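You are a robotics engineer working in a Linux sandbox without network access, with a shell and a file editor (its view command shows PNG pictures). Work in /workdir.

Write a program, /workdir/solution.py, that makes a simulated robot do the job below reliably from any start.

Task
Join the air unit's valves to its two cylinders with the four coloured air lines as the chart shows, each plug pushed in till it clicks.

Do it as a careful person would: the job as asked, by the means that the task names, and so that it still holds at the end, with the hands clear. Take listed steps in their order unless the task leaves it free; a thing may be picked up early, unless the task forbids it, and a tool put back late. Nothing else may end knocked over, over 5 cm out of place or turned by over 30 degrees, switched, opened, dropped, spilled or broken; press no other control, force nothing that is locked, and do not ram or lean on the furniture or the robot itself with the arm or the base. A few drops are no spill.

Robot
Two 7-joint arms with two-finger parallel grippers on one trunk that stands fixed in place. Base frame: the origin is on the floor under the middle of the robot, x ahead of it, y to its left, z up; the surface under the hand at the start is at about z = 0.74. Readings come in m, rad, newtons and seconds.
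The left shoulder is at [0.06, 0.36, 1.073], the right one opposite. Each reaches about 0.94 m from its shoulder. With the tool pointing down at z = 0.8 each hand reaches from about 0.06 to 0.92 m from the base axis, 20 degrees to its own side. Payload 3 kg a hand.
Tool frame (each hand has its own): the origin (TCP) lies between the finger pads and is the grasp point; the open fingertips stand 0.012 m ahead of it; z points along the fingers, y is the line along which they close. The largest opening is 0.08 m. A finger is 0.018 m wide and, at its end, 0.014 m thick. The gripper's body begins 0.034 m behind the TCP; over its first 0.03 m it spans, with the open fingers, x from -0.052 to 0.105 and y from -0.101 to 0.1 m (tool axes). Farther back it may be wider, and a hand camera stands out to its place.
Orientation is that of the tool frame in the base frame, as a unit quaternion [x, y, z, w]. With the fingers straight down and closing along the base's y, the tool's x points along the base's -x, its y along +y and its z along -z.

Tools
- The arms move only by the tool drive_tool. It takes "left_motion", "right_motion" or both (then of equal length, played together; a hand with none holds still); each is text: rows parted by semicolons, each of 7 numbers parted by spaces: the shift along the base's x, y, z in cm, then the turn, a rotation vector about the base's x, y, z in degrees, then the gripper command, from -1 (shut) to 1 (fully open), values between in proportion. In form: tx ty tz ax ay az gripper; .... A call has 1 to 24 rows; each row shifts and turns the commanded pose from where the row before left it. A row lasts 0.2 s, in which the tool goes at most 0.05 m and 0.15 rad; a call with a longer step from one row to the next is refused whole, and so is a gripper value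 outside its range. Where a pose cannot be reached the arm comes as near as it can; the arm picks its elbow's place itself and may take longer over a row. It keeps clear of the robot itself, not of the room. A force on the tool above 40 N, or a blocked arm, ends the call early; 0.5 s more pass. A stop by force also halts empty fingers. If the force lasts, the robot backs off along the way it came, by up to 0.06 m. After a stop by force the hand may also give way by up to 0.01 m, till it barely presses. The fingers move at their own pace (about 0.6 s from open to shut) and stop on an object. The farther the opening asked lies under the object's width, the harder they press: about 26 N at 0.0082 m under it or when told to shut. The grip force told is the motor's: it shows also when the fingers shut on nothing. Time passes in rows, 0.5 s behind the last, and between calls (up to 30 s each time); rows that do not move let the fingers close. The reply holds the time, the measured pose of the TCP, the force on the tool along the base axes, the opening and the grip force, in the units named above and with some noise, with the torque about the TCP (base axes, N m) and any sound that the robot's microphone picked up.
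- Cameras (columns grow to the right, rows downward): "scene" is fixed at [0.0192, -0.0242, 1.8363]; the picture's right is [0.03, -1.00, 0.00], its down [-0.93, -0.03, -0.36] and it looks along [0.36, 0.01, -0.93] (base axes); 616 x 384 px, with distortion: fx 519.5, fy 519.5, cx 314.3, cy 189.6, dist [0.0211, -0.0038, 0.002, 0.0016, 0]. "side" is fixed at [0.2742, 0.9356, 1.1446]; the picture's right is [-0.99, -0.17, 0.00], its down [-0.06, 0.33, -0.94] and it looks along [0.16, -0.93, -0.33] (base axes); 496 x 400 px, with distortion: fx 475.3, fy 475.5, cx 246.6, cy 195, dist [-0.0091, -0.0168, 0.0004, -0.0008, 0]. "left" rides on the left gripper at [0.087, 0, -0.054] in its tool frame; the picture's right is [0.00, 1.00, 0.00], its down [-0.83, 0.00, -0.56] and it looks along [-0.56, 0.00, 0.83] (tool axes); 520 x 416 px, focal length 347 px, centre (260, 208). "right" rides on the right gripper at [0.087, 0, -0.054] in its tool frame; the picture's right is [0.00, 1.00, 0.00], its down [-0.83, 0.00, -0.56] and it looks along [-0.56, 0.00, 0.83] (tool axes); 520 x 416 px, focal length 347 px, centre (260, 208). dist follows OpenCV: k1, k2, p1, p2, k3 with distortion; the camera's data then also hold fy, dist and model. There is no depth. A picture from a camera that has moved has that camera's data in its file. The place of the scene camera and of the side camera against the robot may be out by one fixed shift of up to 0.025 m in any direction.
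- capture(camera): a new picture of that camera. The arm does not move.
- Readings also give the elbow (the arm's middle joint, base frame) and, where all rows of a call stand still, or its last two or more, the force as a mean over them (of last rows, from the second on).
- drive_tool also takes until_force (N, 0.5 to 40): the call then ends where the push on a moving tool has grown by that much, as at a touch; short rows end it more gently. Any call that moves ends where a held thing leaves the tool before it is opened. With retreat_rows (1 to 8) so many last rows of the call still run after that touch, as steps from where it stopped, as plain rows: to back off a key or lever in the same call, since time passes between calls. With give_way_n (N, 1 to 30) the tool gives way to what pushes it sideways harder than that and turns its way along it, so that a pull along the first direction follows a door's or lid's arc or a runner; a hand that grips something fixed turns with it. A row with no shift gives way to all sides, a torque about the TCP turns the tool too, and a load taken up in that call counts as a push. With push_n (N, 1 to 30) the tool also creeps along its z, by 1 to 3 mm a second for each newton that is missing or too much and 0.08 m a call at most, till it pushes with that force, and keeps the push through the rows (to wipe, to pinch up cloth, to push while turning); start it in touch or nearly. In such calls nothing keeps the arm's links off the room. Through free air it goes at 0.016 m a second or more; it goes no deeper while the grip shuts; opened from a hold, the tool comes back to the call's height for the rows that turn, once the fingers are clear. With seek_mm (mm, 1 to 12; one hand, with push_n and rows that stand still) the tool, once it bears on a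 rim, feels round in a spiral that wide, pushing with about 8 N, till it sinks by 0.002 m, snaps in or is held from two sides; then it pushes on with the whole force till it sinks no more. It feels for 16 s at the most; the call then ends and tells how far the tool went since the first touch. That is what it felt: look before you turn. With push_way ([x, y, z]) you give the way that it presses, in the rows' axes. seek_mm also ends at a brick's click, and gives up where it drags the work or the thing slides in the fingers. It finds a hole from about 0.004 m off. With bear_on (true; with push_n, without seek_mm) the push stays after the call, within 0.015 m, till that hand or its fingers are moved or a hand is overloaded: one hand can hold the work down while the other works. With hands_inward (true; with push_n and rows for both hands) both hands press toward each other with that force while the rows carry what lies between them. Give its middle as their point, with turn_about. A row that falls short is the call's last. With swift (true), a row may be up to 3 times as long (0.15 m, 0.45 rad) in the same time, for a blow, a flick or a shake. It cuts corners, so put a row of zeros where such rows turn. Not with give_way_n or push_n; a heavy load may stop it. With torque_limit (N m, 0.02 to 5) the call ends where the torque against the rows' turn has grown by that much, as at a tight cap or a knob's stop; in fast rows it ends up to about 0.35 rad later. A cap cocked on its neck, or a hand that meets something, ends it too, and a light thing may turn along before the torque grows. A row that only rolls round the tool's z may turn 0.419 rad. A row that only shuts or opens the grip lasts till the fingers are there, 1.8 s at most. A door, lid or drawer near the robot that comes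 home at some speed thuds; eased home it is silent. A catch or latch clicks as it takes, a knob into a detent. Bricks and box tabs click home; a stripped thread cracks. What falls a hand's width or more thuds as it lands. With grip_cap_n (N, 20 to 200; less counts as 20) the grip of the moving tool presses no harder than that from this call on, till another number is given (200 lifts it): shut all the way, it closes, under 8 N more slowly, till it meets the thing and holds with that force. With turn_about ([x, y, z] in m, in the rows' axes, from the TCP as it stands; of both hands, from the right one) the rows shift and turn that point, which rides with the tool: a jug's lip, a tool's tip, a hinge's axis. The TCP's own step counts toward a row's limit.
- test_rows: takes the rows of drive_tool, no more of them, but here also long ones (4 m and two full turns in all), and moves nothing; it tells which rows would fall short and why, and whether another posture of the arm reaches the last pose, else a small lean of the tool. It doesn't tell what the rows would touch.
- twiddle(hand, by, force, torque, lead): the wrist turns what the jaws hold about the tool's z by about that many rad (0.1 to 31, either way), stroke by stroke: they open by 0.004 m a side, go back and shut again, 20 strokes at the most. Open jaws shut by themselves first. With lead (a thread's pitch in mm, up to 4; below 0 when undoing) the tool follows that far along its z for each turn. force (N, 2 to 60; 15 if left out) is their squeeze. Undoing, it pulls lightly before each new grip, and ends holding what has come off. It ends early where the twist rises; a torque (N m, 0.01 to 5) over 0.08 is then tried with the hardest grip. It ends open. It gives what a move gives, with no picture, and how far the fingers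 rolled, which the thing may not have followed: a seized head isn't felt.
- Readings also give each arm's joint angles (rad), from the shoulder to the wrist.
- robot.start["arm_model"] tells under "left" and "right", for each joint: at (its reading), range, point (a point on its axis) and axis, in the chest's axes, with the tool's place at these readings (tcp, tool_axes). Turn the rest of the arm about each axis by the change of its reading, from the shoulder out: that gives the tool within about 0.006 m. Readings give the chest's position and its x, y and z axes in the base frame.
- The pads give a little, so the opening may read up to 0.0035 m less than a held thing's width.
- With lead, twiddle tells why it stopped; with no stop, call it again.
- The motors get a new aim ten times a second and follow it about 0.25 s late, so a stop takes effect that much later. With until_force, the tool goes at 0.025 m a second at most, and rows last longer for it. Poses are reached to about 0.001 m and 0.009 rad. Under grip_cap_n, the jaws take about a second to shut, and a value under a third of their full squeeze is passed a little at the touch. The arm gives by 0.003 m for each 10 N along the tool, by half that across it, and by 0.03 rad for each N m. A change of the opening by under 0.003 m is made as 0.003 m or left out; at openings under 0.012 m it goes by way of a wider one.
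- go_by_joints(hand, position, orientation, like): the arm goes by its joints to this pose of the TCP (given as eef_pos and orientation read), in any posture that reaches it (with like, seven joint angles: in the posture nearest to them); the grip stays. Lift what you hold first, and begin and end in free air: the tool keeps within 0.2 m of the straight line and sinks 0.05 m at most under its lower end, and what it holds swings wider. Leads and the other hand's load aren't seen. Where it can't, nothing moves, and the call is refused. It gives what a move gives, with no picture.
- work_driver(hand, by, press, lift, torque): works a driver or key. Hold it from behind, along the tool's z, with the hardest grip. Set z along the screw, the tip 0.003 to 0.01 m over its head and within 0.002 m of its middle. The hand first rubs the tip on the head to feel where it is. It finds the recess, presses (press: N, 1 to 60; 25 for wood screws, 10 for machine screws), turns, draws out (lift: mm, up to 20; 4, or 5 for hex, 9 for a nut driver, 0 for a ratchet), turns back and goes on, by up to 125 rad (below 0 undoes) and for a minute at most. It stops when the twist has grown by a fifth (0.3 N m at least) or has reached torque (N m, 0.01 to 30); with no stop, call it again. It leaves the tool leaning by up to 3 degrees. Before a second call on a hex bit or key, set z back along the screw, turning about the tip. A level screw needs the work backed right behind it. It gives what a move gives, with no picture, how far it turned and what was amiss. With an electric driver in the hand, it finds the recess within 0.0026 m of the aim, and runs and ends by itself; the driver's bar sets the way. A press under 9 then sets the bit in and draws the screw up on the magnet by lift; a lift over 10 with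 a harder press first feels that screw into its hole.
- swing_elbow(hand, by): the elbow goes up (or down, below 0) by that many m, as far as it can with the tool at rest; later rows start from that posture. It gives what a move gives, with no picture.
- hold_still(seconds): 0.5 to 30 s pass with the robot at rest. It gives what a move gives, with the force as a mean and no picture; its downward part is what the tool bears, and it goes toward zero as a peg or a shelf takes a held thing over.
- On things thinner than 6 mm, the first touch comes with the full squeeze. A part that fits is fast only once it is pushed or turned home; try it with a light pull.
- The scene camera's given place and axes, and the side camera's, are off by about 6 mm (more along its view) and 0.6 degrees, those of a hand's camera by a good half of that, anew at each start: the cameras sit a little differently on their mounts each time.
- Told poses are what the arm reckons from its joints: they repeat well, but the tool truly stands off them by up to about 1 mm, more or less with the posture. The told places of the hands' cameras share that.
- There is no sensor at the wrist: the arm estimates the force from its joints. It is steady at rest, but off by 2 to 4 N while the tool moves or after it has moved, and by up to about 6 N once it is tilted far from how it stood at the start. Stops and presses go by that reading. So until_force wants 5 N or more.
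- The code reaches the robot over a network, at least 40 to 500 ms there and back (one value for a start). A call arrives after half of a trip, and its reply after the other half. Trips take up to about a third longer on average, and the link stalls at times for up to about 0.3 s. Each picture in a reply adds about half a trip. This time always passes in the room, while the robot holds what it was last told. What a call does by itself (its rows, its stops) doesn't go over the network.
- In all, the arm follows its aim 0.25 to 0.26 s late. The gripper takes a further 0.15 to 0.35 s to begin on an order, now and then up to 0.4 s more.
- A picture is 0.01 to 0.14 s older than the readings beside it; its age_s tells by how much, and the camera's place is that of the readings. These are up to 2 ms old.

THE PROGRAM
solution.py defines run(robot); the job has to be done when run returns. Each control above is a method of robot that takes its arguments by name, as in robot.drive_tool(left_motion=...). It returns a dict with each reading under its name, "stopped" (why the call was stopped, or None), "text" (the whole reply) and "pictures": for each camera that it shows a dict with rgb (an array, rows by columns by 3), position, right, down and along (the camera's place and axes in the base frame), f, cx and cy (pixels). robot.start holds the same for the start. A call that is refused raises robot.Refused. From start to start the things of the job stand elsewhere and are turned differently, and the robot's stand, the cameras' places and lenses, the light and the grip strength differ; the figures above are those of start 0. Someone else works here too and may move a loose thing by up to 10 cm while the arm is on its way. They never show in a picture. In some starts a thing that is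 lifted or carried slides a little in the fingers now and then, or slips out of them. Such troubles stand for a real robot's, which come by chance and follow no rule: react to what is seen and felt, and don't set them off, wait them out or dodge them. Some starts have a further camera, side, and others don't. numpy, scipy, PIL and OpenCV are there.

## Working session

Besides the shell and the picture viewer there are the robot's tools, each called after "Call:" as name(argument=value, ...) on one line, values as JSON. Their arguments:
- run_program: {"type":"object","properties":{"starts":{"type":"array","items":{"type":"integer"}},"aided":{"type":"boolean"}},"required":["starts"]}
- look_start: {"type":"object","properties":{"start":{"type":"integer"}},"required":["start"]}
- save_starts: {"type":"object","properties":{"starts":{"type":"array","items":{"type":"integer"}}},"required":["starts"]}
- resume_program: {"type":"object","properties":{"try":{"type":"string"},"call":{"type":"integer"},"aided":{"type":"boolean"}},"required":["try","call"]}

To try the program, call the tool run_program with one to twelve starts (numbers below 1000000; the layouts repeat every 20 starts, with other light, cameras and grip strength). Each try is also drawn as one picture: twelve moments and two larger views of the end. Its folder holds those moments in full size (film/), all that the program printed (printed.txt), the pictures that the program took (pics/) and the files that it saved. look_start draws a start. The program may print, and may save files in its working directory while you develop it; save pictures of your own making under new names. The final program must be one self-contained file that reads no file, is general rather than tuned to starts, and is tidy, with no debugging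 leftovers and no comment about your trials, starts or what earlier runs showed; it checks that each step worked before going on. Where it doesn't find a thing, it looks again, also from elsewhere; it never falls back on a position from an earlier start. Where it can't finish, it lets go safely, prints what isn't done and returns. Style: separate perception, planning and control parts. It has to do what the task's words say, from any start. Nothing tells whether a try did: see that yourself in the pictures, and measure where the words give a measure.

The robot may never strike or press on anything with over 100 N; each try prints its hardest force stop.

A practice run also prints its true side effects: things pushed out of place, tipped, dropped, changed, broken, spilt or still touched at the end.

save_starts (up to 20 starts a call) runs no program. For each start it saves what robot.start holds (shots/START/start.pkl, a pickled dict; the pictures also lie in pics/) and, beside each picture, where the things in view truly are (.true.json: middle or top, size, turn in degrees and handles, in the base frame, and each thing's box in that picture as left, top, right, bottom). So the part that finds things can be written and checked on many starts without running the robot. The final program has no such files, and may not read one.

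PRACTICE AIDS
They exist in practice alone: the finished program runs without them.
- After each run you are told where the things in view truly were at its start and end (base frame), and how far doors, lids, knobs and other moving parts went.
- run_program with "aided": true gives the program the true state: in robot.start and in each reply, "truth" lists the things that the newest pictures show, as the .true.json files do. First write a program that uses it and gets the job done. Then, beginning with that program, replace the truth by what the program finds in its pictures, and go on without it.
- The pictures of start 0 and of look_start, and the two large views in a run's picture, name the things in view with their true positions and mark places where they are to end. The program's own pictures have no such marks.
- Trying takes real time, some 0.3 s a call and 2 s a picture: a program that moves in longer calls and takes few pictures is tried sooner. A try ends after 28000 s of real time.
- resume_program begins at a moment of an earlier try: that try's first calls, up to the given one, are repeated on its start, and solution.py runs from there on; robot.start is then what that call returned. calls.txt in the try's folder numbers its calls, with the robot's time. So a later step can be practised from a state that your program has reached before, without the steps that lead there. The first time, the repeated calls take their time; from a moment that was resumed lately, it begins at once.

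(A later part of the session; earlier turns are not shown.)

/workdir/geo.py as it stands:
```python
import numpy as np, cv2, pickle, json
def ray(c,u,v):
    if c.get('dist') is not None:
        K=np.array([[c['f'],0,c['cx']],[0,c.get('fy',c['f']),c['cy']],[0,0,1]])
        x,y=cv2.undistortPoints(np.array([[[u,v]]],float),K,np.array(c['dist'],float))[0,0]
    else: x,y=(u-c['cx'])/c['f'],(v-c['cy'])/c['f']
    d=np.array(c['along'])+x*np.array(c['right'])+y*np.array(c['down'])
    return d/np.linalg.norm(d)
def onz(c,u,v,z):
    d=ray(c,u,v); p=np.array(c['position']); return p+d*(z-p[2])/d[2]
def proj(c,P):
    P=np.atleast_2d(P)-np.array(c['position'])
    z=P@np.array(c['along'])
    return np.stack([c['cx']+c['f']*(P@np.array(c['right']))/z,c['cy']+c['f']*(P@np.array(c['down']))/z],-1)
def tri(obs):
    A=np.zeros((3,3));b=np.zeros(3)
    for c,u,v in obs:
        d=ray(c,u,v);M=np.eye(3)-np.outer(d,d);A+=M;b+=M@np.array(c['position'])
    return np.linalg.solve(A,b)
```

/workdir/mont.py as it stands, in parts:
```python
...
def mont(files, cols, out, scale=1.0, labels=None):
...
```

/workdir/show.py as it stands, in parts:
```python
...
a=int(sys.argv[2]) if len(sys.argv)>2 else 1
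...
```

View /workdir/v/a.png

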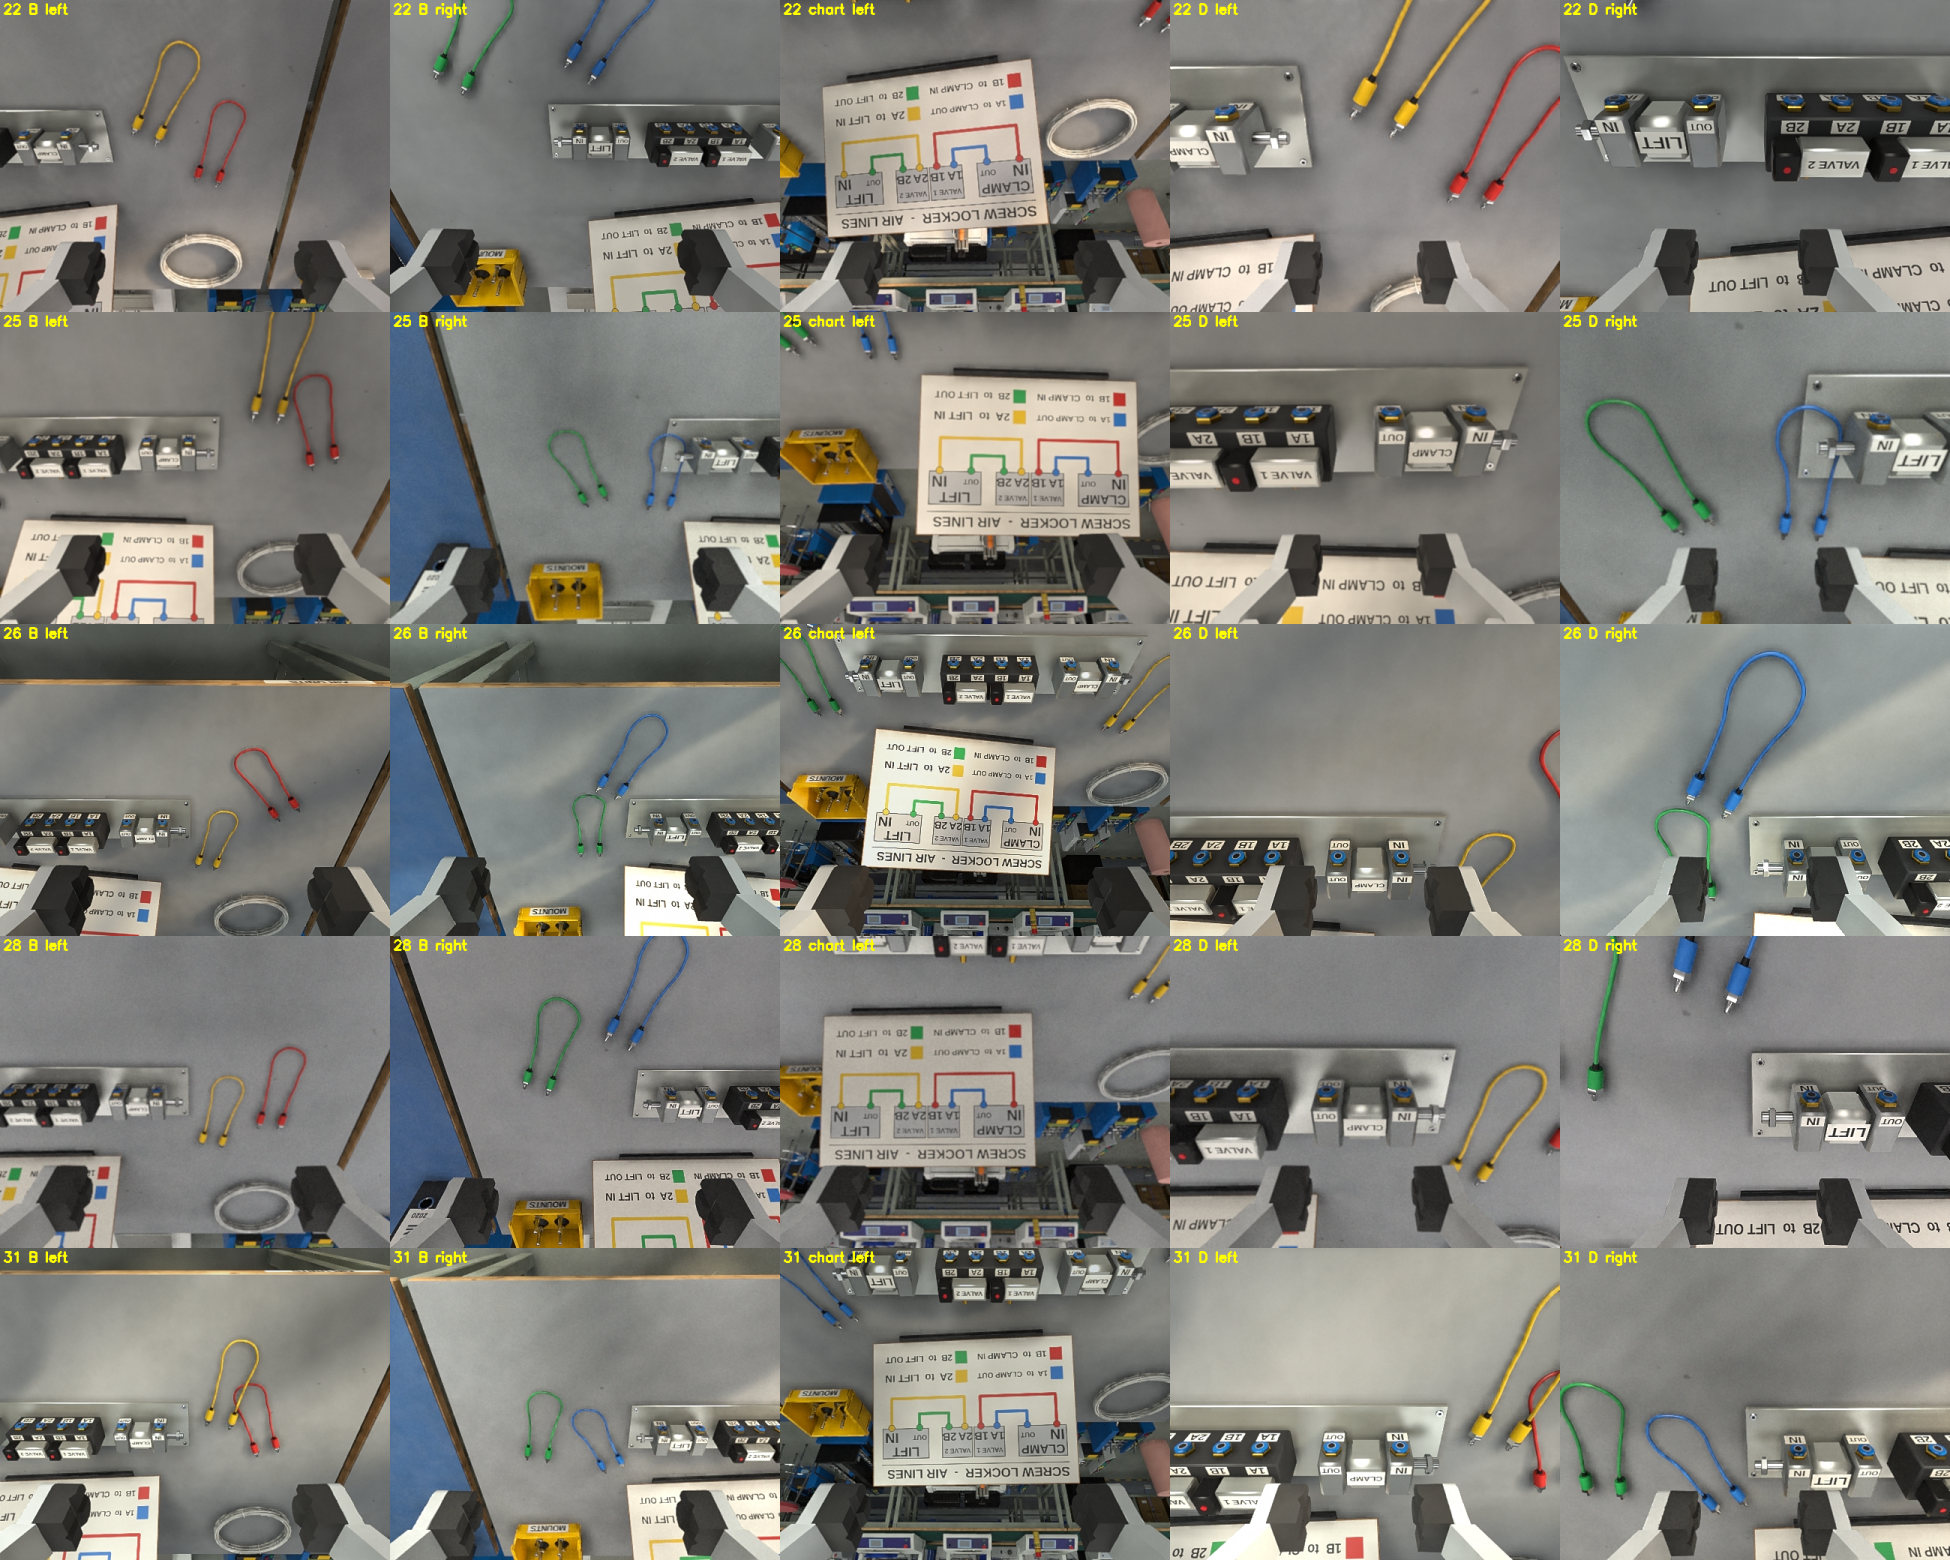

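```bash
cd /workdir; cat > st1.py <<'E'
from geo import *
import glob
def wb(rgb):
    f=rgb.astype(np.float32)+4
    s=f[::4,::4].reshape(-1,3); s=s[(s.max(1)<245)&(s.min(1)>45)]
    r=s/s.mean(1,keepdims=True); m=np.median(r,0)
    r=r[np.abs(r-m).max(1)<0.08]; m=np.median(r,0)
    return f/m,m
out={}
for s in range(20,32):
    L=pickle.load(open(f'runs/007_start{s}/log.pkl','rb'))
    for n,h,r,_ in L[1:]:
        c=r['pictures'][h]; f,m=wb(c['rgb']); hsv=cv2.cvtColor(f/255,cv2.COLOR_RGB2HSV)
        for t in r['truth']:
            if 'plug' in t['name']:
                y=np.radians(t['yaw']+90); P=np.array(t['centre'])-0.0065*np.array([np.cos(y),np.sin(y),0])
                u,v=proj(c,P)[0]
                if 12<u<508 and 12<v<290:
                    w=hsv[int(v)-6:int(v)+7,int(u)-6:int(u)+7].reshape(-1,3); w=w[w[:,2]>0.15]; w=w[np.argsort(-w[:,1])[:15]]
                    out.setdefault(t['name'],[]).append(((np.median((w[:,0]+60)%360)-60),np.median(w[:,1]),np.median(w[:,2])))
for k,v in out.items(): print(k,len(v),np.percentile(v,[0,5,50,95,100],axis=0).round(2).T.tolist())
E
python3 st1.py
cat > fing.py <<'E'
from geo import *
from scipy.spatial.transform import Rotation as Rot
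from scipy.optimize import least_squares
from scipy import ndimage as ndi
d=pickle.load(open('runs/003_start0/log.pkl','rb'))[15]
c=d[2]['pictures']['left']; last=d[3]
R=Rot.from_quat(last['left_orientation']).as_matrix(); p=np.array(last['left_eef_pos'])
print(R.T@(c['position']-p), R.T@c['right'],R.T@c['down'],R.T@c['along'])
cam=dict(position=np.array([.087,0,-.054]),right=np.array([0,1,0.]),down=np.array([-.8268,0,-.5625]),along=np.array([-.5625,0,.8268]),f=346.8,cx=260,cy=208)
for sx in (0.009,-0.009):
    for z in (0.012,-0.006):
        for y in (.04,.0495): print(sx,z,y,proj(cam,[sx,y,z]).round(1),proj(cam,[sx,-y,z]).round(1))
for name,pts in (('L',[(425,92),(670,95),(240,415),(275,420),(413,676),(617,668)]),('R',[(1330,87),(1075,95),(1495,412),(1458,420),(1333,670),(1133,665)])):
    print(name,[((u%910)/7+(20 if u<910 else 360)-.43,v/7+290-.43) for u,v in pts])
E
python3 fing.py
```

```text
red tube plug 29 [[1.05, 1.15, 1.88, 2.22, 2.28], [0.71, 0.72, 0.76, 0.8, 0.81], [0.3, 0.34, 0.6, 0.72, 0.74]]
yellow tube plug 41 [[44.05, 44.19, 45.47, 47.61, 47.88], [0.8, 0.81, 0.85, 0.87, 0.89], [0.42, 0.51, 0.7, 0.9, 0.94]]
blue tube plug 63 [[211.68, 212.09, 213.08, 213.97, 214.16], [0.7, 0.72, 0.75, 0.78, 0.84], [0.36, 0.39, 0.57, 0.73, 0.8]]
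green tube plug 49 [[135.5, 137.6, 138.33, 139.71, 144.58], [0.67, 0.67, 0.7, 0.73, 0.74], [0.29, 0.32, 0.5, 0.58, 0.63]]
[ 0.08641132  0.00038432 -0.05275401] [-1.92415668e-04  1.00000920e+00  1.03233571e-04] [-8.25145988e-01  8.66592201e-07 -5.65006290e-01] [-5.65009077e-01 -2.31818114e-04  8.25154518e-01]
0.009 0.012 0.04 [[400.9 304.4]] [[119.1 304.4]]
0.009 0.012 0.0495 [[434.4 304.4]] [[ 85.6 304.4]]
0.009 -0.006 0.04 [[426.  363.6]] [[ 94.  363.6]]
0.009 -0.006 0.0495 [[465.4 363.6]] [[ 54.6 363.6]]
-0.009 0.012 0.04 [[387.8 343. ]] [[132.2 343. ]]
-0.009 0.012 0.0495 [[418.1 343. ]] [[101.9 343. ]]
-0.009 -0.006 0.04 [[408.1 401.9]] [[111.9 401.9]]
-0.009 -0.006 0.0495 [[443.2 401.9]] [[ 76.8 401.9]]
L [(80.28428571428572, 302.71285714285716), (115.2842857142857, 303.14142857142855), (53.855714285714285, 348.85571428571427), (58.855714285714285, 349.57), (78.57, 386.14142857142855), (107.71285714285713, 384.99857142857144)]
R [(419.57, 301.99857142857144), (383.14142857142855, 303.14142857142855), (443.14142857142855, 348.4271428571428), (437.85571428571427, 349.57), (419.99857142857144, 385.2842857142857), (391.4271428571428, 384.57)]
```

```bash
cd /workdir; ls; cat base.py; cat exp5.py; cat geo.py; cat mont.py; cat show.py; cat st1.py
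```

```text
base.py
exp1.py
exp2.py
exp3.py
exp4.py
exp5.py
fing.py
geo.py
m1.py
mont.py
pics
runs
shots
show.py
solution.py
st1.py
start0
v
import numpy as np, cv2, pickle, time
from scipy.spatial.transform import Rotation as Rot

DOWN = np.array([[-1., 0, 0], [0, 1, 0], [0, 0, -1]])
def tool_R(yaw, pitch=0.0):
    return Rot.from_euler('z', yaw).as_matrix() @ Rot.from_euler('y', -pitch).as_matrix() @ DOWN

class Rig:
    def __init__(s, robot):
        s.robot = robot; s.last = robot.start; s.grip = {'left': 1.0, 'right': 1.0}; s.log = []
    def pos(s, h): return np.array(s.last[h + '_eef_pos'])
    def R(s, h): return Rot.from_quat(s.last[h + '_orientation']).as_matrix()
    def force(s, h): return np.array(s.last[h + '_contact_force'])
    def move(s, h, p=None, R=None, grip=None, step=0.04, still=0, **kw):
        p0, R0 = s.pos(h), s.R(h)
        d = np.zeros(3) if p is None else np.array(p) - p0
        w = np.zeros(3) if R is None else Rot.from_matrix(R @ R0.T).as_rotvec()
        if grip is not None: s.grip[h] = grip
        n = int(max(1, np.ceil(np.linalg.norm(d) / step), np.ceil(np.linalg.norm(w) / 0.12)))
        row = ' '.join('%.4f' % v for v in list(d / n * 100) + list(np.degrees(w / n)) + [s.grip[h]])
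        rows = [row] * n + ['0 0 0 0 0 0 %.4f' % s.grip[h]] * still
        while rows:
            t = time.time()
            s.last = s.robot.drive_tool(**{h + '_motion': '; '.join(rows[:24])}, **kw)
            rows = rows[24:]
            print('move', h, 'aim', None if p is None else np.round(p, 4), 'at', s.pos(h), 'F', s.force(h), 'open', s.last[h + '_opening'], s.last[h + '_finger_force'], s.last['stopped'], list(s.last.get('pictures', {})), 't', s.last['time'])
            if s.last['stopped']: break
        return s.last
    def shot(s, h, name):
        r = s.robot.capture(camera=h)
        s.log.append((name, h, r, s.last))
        return r
    def dump(s):
        pickle.dump(s.log, open('log.pkl', 'wb'))
def both(g, tl, tr, grip=1.0):
    out = {}; n = 1; D = {}
    for h, (p, R) in (('left', tl), ('right', tr)):
        d = np.array(p) - g.pos(h); w = Rot.from_matrix(R @ g.R(h).T).as_rotvec(); D[h] = (d, w)
        n = int(max(n, np.ceil(np.linalg.norm(d) / 0.045), np.ceil(np.linalg.norm(w) / 0.13)))
    for h, (d, w) in D.items():
        out[h + '_motion'] = '; '.join([' '.join('%.4f' % v for v in list(d / n * 100) + list(np.degrees(w / n)) + [grip])] * n)
    g.last = g.robot.drive_tool(**out)
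    print(g.pos('left'), g.pos('right'), g.last['stopped'], g.last['time'])
def run(robot):
    g = Rig(robot)
    g.log.append(('start', None, robot.start, robot.start))
    both(g, ([0.33, 0.30, 1.10], tool_R(0)), ([0.33, -0.30, 1.10], tool_R(0)))
    g.shot('left', 'B'); g.shot('right', 'B')
    both(g, ([0.45, 0.02, 1.15], tool_R(0, np.radians(22))), ([0.45, -0.36, 0.95], tool_R(0)))
    g.shot('left', 'chart'); g.shot('right', 'C')
    both(g, ([0.45, 0.2, 0.92], tool_R(0)), ([0.45, -0.2, 0.92], tool_R(0)), 0.0)
    g.shot('left', 'D'); g.shot('right', 'D')
    g.dump()
import numpy as np, cv2, pickle, json
def ray(c,u,v):
    if c.get('dist') is not None:
        K=np.array([[c['f'],0,c['cx']],[0,c.get('fy',c['f']),c['cy']],[0,0,1]])
        x,y=cv2.undistortPoints(np.array([[[u,v]]],float),K,np.array(c['dist'],float))[0,0]
    else: x,y=(u-c['cx'])/c['f'],(v-c['cy'])/c['f']
    d=np.array(c['along'])+x*np.array(c['right'])+y*np.array(c['down'])
    return d/np.linalg.norm(d)
def onz(c,u,v,z):
    d=ray(c,u,v); p=np.array(c['position']); return p+d*(z-p[2])/d[2]
def proj(c,P):
    P=np.atleast_2d(P)-np.array(c['position'])
    z=P@np.array(c['along'])
    return np.stack([c['cx']+c['f']*(P@np.array(c['right']))/z,c['cy']+c['f']*(P@np.array(c['down']))/z],-1)
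def tri(obs):
    A=np.zeros((3,3));b=np.zeros(3)
    for c,u,v in obs:
        d=ray(c,u,v);M=np.eye(3)-np.outer(d,d);A+=M;b+=M@np.array(c['position'])
    return np.linalg.solve(A,b)
import cv2, numpy as np, sys
def mont(files, cols, out, scale=1.0, labels=None):
    ims=[cv2.imread(f) if isinstance(f,str) else f for f in files]
    ims=[i for i in ims if i is not None]
    h=max(i.shape[0] for i in ims); w=max(i.shape[1] for i in ims)
    rows=(len(ims)+cols-1)//cols
    M=np.zeros((rows*h,cols*w,3),np.uint8)
    for k,i in enumerate(ims):
        r,c=divmod(k,cols); M[r*h:r*h+i.shape[0],c*w:c*w+i.shape[1]]=i
        if labels: cv2.putText(M,str(labels[k]),(c*w+4,r*h+18),0,0.6,(0,255,255),2)
    if scale!=1: M=cv2.resize(M,None,fx=scale,fy=scale,interpolation=cv2.INTER_CUBIC if scale>1 else cv2.INTER_AREA)
    cv2.imwrite(out,M)
import sys,glob,os
from mont import *
d=sorted(glob.glob('runs/%03d_*'%int(sys.argv[1])))[0]
a=int(sys.argv[2]) if len(sys.argv)>2 else 1
b=int(sys.argv[3]) if len(sys.argv)>3 else 9999
f=[x for x in sorted(glob.glob(d+'/pics/*.png'),key=lambda x:int(os.path.basename(x).split('_')[0])) if a<=int(os.path.basename(x).split('_')[0])<=b]
cols=int(sys.argv[4]) if len(sys.argv)>4 else 4
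sc=float(sys.argv[5]) if len(sys.argv)>5 else 0.75
mont(f,cols,'v/a.png',sc,[os.path.basename(x)[:-4] for x in f]); print(len(f))
from geo import *
import glob
def wb(rgb):
    f=rgb.astype(np.float32)+4
    s=f[::4,::4].reshape(-1,3); s=s[(s.max(1)<245)&(s.min(1)>45)]
    r=s/s.mean(1,keepdims=True); m=np.median(r,0)
    r=r[np.abs(r-m).max(1)<0.08]; m=np.median(r,0)
    return f/m,m
out={}
for s in range(20,32):
    L=pickle.load(open(f'runs/007_start{s}/log.pkl','rb'))
    for n,h,r,_ in L[1:]:
        c=r['pictures'][h]; f,m=wb(c['rgb']); hsv=cv2.cvtColor(f/255,cv2.COLOR_RGB2HSV)
        for t in r['truth']:
            if 'plug' in t['name']:
                y=np.radians(t['yaw']+90); P=np.array(t['centre'])-0.0065*np.array([np.cos(y),np.sin(y),0])
                u,v=proj(c,P)[0]
                if 12<u<508 and 12<v<290:
                    w=hsv[int(v)-6:int(v)+7,int(u)-6:int(u)+7].reshape(-1,3); w=w[w[:,2]>0.15]; w=w[np.argsort(-w[:,1])[:15]]
                    out.setdefault(t['name'],[]).append(((np.median((w[:,0]+60)%360)-60),np.median(w[:,1]),np.median(w[:,2])))
for k,v in out.items(): print(k,len(v),np.percentile(v,[0,5,50,95,100],axis=0).round(2).T.tolist())
```

```bash
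cd /workdir; ls runs; ls runs/007_start20; ls runs/007_start20/pics; cat shots/0/pics/*left*.true.json | head -80; cat exp3.py; cat exp4.py
```

```text
002_start8
003_start0
004_start0
005_start0
006_start0
007_start20
007_start21
007_start22
007_start23
007_start24
007_start25
007_start26
007_start27
007_start28
007_start29
007_start30
007_start31
calls.txt
film
film.png
log.pkl
pics
printed.txt
solution.py
000_left.json
000_left.png
000_right.json
000_right.png
000_scene.json
000_scene.png
000_side.json
000_side.png
002_left.json
002_left.png
003_right.json
003_right.png
006_left.json
006_left.png
007_right.json
007_right.png
009_left.json
009_left.png
010_right.json
010_right.png
{"time_s": 0.0, "things": [{"name": "blue air line", "centre": [0.473, -0.372, 0.743], "corners": [[0.43, -0.409, 0.742], [0.55, -0.369, 0.747], [0.536, -0.328, 0.747], [0.419, -0.365, 0.742]], "top_z": 0.747}, {"name": "blue tube plug", "centre": [0.556, -0.321, 0.747], "size": [0.016, 0.014, 0.047], "yaw": -71.0, "tilt": 90, "foot_top_z": [0.74, 0.754]}, {"name": "blue tube plug", "centre": [0.57, -0.362, 0.747], "size": [0.016, 0.014, 0.047], "yaw": -71.0, "tilt": 90, "foot_top_z": [0.74, 0.754]}, {"name": "red air line", "centre": [0.525, 0.463, 0.743], "corners": [[0.574, 0.404, 0.747], [0.599, 0.44, 0.747], [0.494, 0.511, 0.742], [0.466, 0.48, 0.742]], "top_z": 0.747, "box": [407, 0, 517, 80]}, {"name": "red tube plug", "centre": [0.617, 0.428, 0.747], "size": [0.016, 0.014, 0.047], "yaw": -124.0, "tilt": 90, "foot_top_z": [0.74, 0.754], "box": [402, 78, 440, 118]}, {"name": "red tube plug", "centre": [0.592, 0.392, 0.747], "size": [0.016, 0.014, 0.047], "yaw": -124.0, "tilt": 90, "foot_top_z": [0.74, 0.754], "box": [373, 52, 410, 95]}, {"name": "yellow air line", "centre": [0.363, 0.3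, 0.743], "corners": [[0.314, 0.269, 0.742], [0.44, 0.291, 0.747], [0.432, 0.335, 0.747], [0.304, 0.309, 0.742]], "top_z": 0.747}, {"name": "yellow tube plug", "centre": [0.453, 0.338, 0.747], "size": [0.016, 0.014, 0.047], "yaw": -80.0, "tilt": 90, "foot_top_z": [0.74, 0.754]}, {"name": "yellow tube plug", "centre": [0.461, 0.295, 0.747], "size": [0.016, 0.014, 0.047], "yaw": -80.0, "tilt": 90, "foot_top_z": [0.74, 0.754]}, {"name": "green air line", "centre": [0.295, -0.468, 0.743], "corners": [[0.248, -0.502, 0.742], [0.371, -0.471, 0.747], [0.36, -0.428, 0.747], [0.243, -0.453, 0.742]], "top_z": 0.747}, {"name": "green tube plug", "centre": [0.381, -0.423, 0.747], "size": [0.016, 0.014, 0.047], "yaw": -75.0, "tilt": 90, "foot_top_z": [0.74, 0.754]}, {"name": "green tube plug", "centre": [0.392, -0.465, 0.747], "size": [0.016, 0.014, 0.047], "yaw": -75.0, "tilt": 90, "foot_top_z": [0.74, 0.754]}, {"name": "air line chart", "centre": [0.668, -0.044, 0.875], "size": [0.424, 0.169, 0.269], "yaw": -100.0, "tilt": 0, "foot_top_z": [0.74, 1.009], "box": [0, 71, 187, 416]}, {"name": "levelling foot", "centre": [0.858, -0.421, 0.775], "size": [0.044, 0.044, 0.062], "yaw": -87.0, "tilt": 0, "foot_top_z": [0.744, 0.806]}, {"name": "tied tube coil", "centre": [0.85, 0.41, 0.751], "size": [0.212, 0.212, 0.022], "yaw": -160.0, "tilt": 0, "foot_top_z": [0.74, 0.762], "box": [293, 199, 446, 316]}]}def g_of(w): return w/0.04-1
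def run(robot):
    g = Rig(robot)
    g.move('right', [0.40, -0.25, 1.0], tool_R(0))
    g.move('right', [0.33, -0.12, 0.86], tool_R(np.pi/2, np.radians(35)))
    c = np.array([0.453, 0.338, 0.747]); yaw = np.radians(10); a = np.array([np.cos(yaw), np.sin(yaw), 0])
    b = c - 0.0065*a
    g.move('left', b + [0,0,0.1], tool_R(yaw), grip=g_of(0.035))
    g.move('left', b + [0,0,0.02], tool_R(yaw))
    g.move('left', b + [0,0,0.007], tool_R(yaw), still=1, until_force=10); g.shot('left', 'b')
    g.move('left', grip=-1, still=3); g.shot('left', 'c')
    g.move('left', b + [0,0,0.06], tool_R(yaw)); g.shot('left', 'd')
    g.shot('side', 's')
    g.move('left', [0.33, 0.30, 0.82], tool_R(0), step=0.02); g.shot('left', 'e'); g.shot('side', 's')
    g.move('left', [0.33, 0.12, 0.82], tool_R(0), step=0.02); g.shot('left', 'e'); g.shot('right', 's'); g.shot('side', 's')
    g.move('right', [0.33, -0.35, 0.90], tool_R(np.pi/2, np.radians(35)))
    port = np.array([0.4437, -0.029, 0.777])
    g.move('left', [0.36, port[1], 0.82], tool_R(0), step=0.02); g.shot('left', 'f'); g.shot('side', 's')
    g.move('left', port + [-0.045, 0, 0.05], tool_R(0), step=0.02); g.shot('left', 'g')
    g.move('left', port + [-0.04, 0, 0.007], tool_R(0), step=0.02, still=2); g.shot('left', 'h')
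    g.move('right', [0.38, -0.19, 0.83], tool_R(np.pi/2, np.radians(30))); g.shot('right', 's')
    r = g.move('left', port + [-0.015, 0, 0.007], tool_R(0), step=0.002, until_force=8); print(r['text']); g.shot('left', 'i'); g.shot('right', 's')
    r = robot.drive_tool(left_motion='0 0 0 0 0 0 -1; 0 0 0 0 0 0 -1; 0 0 0 0 0 0 -1', push_n=18, seek_mm=5, push_way=[1, 0, 0]); print(r['text']); g.last = r
    g.shot('left', 'j'); g.shot('right', 's')
    g.move('left', grip=g_of(0.026), still=3); g.shot('left', 'k')
    g.move('left', g.pos('left') + [0, 0, 0.08]); g.shot('left', 'l'); g.shot('right', 's')
    g.move('left', g.pos('left') + [-0.08, 0.05, 0.12]); g.shot('left', 'm'); g.shot('side', 's')
    g.dump()
def g_of(w): return w/0.04-1
def run(robot):
    g = Rig(robot)
    def tr(r):
        print('   TRUTH', [(t['centre'], t['yaw'], t['tilt']) for t in r['truth'] if t['name']=='yellow tube plug'])
    g.move('right', [0.40, -0.45, 1.0], tool_R(0))
    c = np.array([0.453, 0.338, 0.747]); yaw = np.radians(10); a = np.array([np.cos(yaw), np.sin(yaw), 0])
    b = c - 0.0065*a
    g.move('left', b + [0,0,0.02], tool_R(yaw), grip=g_of(0.035))
    g.move('left', b + [0,0,0.0065], tool_R(yaw), still=1, until_force=10)
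    g.move('left', grip=-1, still=3)
    for z in (0.86, 0.92, 0.98, 1.04):
        tr(g.move('left', [b[0], b[1], z], tool_R(0), step=0.02)); tr(g.shot('side', 's'))
    tr(g.move('left', [0.36, -0.10, 1.04], tool_R(0), step=0.03)); tr(g.shot('side', 's')); g.shot('left', 's')
    for z in (0.95, 0.90, 0.85, 0.79):
        tr(g.move('left', [0.36, -0.10, z], tool_R(0), step=0.02)); tr(g.shot('side', 's'))
    for y in (-0.05, 0, 0.05, 0.1, 0.15):
        tr(g.move('left', [0.36, y, 0.79], tool_R(0), step=0.02)); tr(g.shot('scene', 's'))
    tr(g.move('left', [0.405, 0.15, 0.79], tool_R(0), step=0.02)); tr(g.shot('scene', 's')); g.shot('side', 's')
    g.dump()
```

```bash
cd /workdir; python3 - <<'E'
from mont import *
fs=[]
for s in (20,25,31):
    for n in ('002_left','003_right','006_left'): fs.append(f'runs/007_start{s}/pics/{n}.png')
mont(fs,3,'v/a.png',0.9)
E
python3 show.py 5 1 99 5 0.6; cp v/a.png v/b.png; python3 - <<'E'
import sys; sys.path.insert(0,'/workdir')
from mont import *
fs=[]
for s in (20,25,31):
    for n in ('002_left','003_right','006_left'): fs.append(f'/workdir/runs/007_start{s}/pics/{n}.png')
mont(fs,3,'/workdir/v/a.png',0.9)
E
```

```text
23
```

View /workdir/v/a.png

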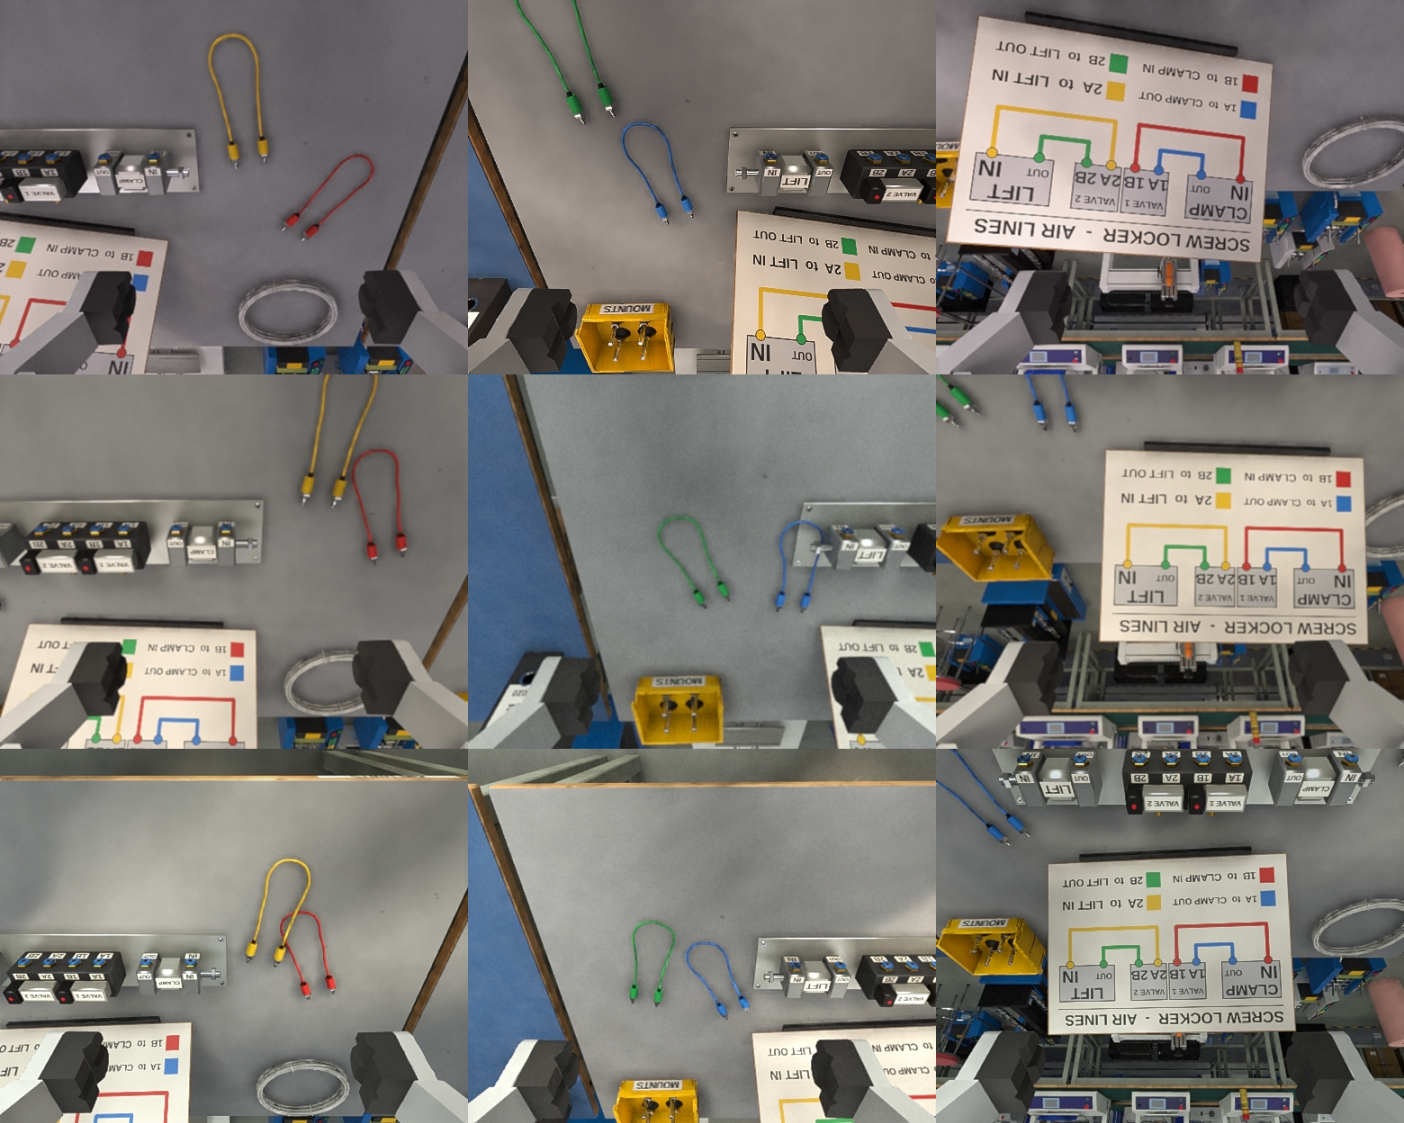

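View /workdir/v/b.png

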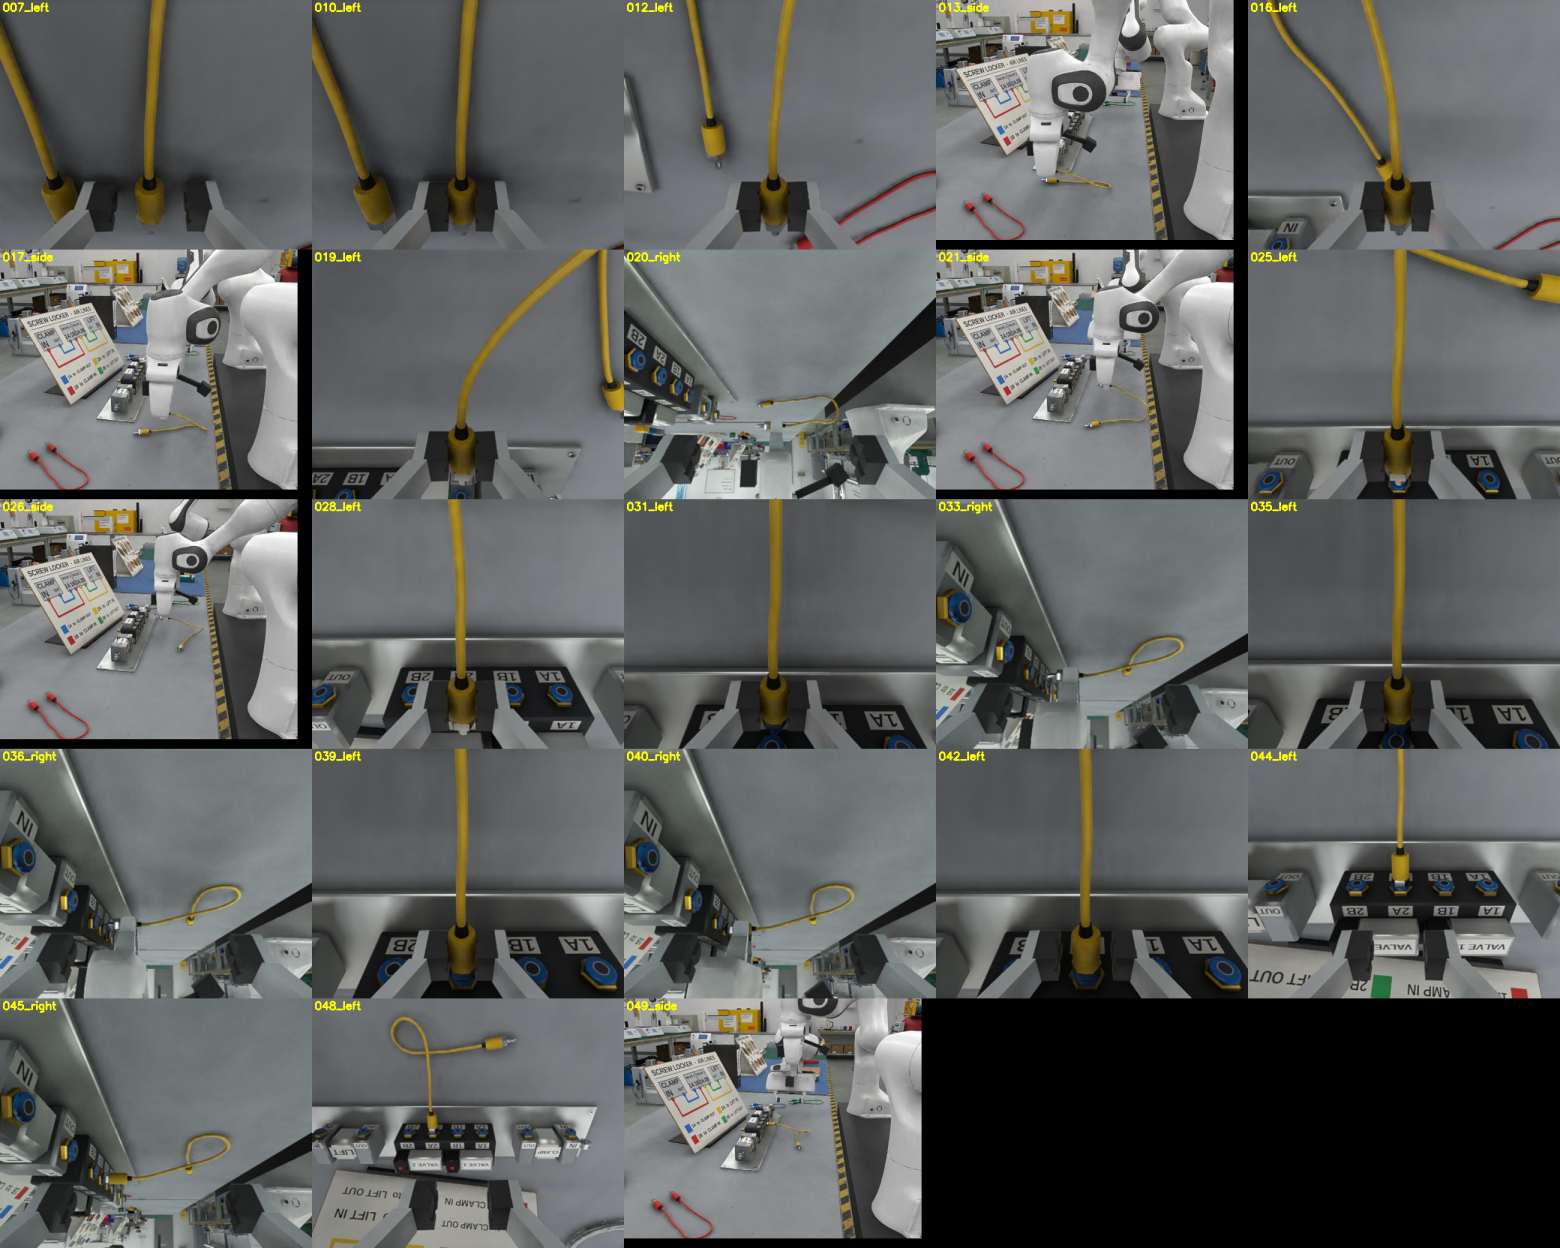

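```bash
cd /workdir; python3 - <<'E'
from mont import *
ims=[]
for s,n in ((20,'009_left'),(22,'010_right'),(24,'002_left'),(26,'003_right')):
    im=cv2.imread(f'runs/007_start{s}/pics/{n}.png')[270:416]
    im=(255*(im/255.)**0.6).astype(np.uint8)
    ims.append(cv2.resize(im,None,fx=3,fy=3,interpolation=cv2.INTER_CUBIC))
mont(ims,1,'v/a.png',1)
E
```

```text
(no output)
```

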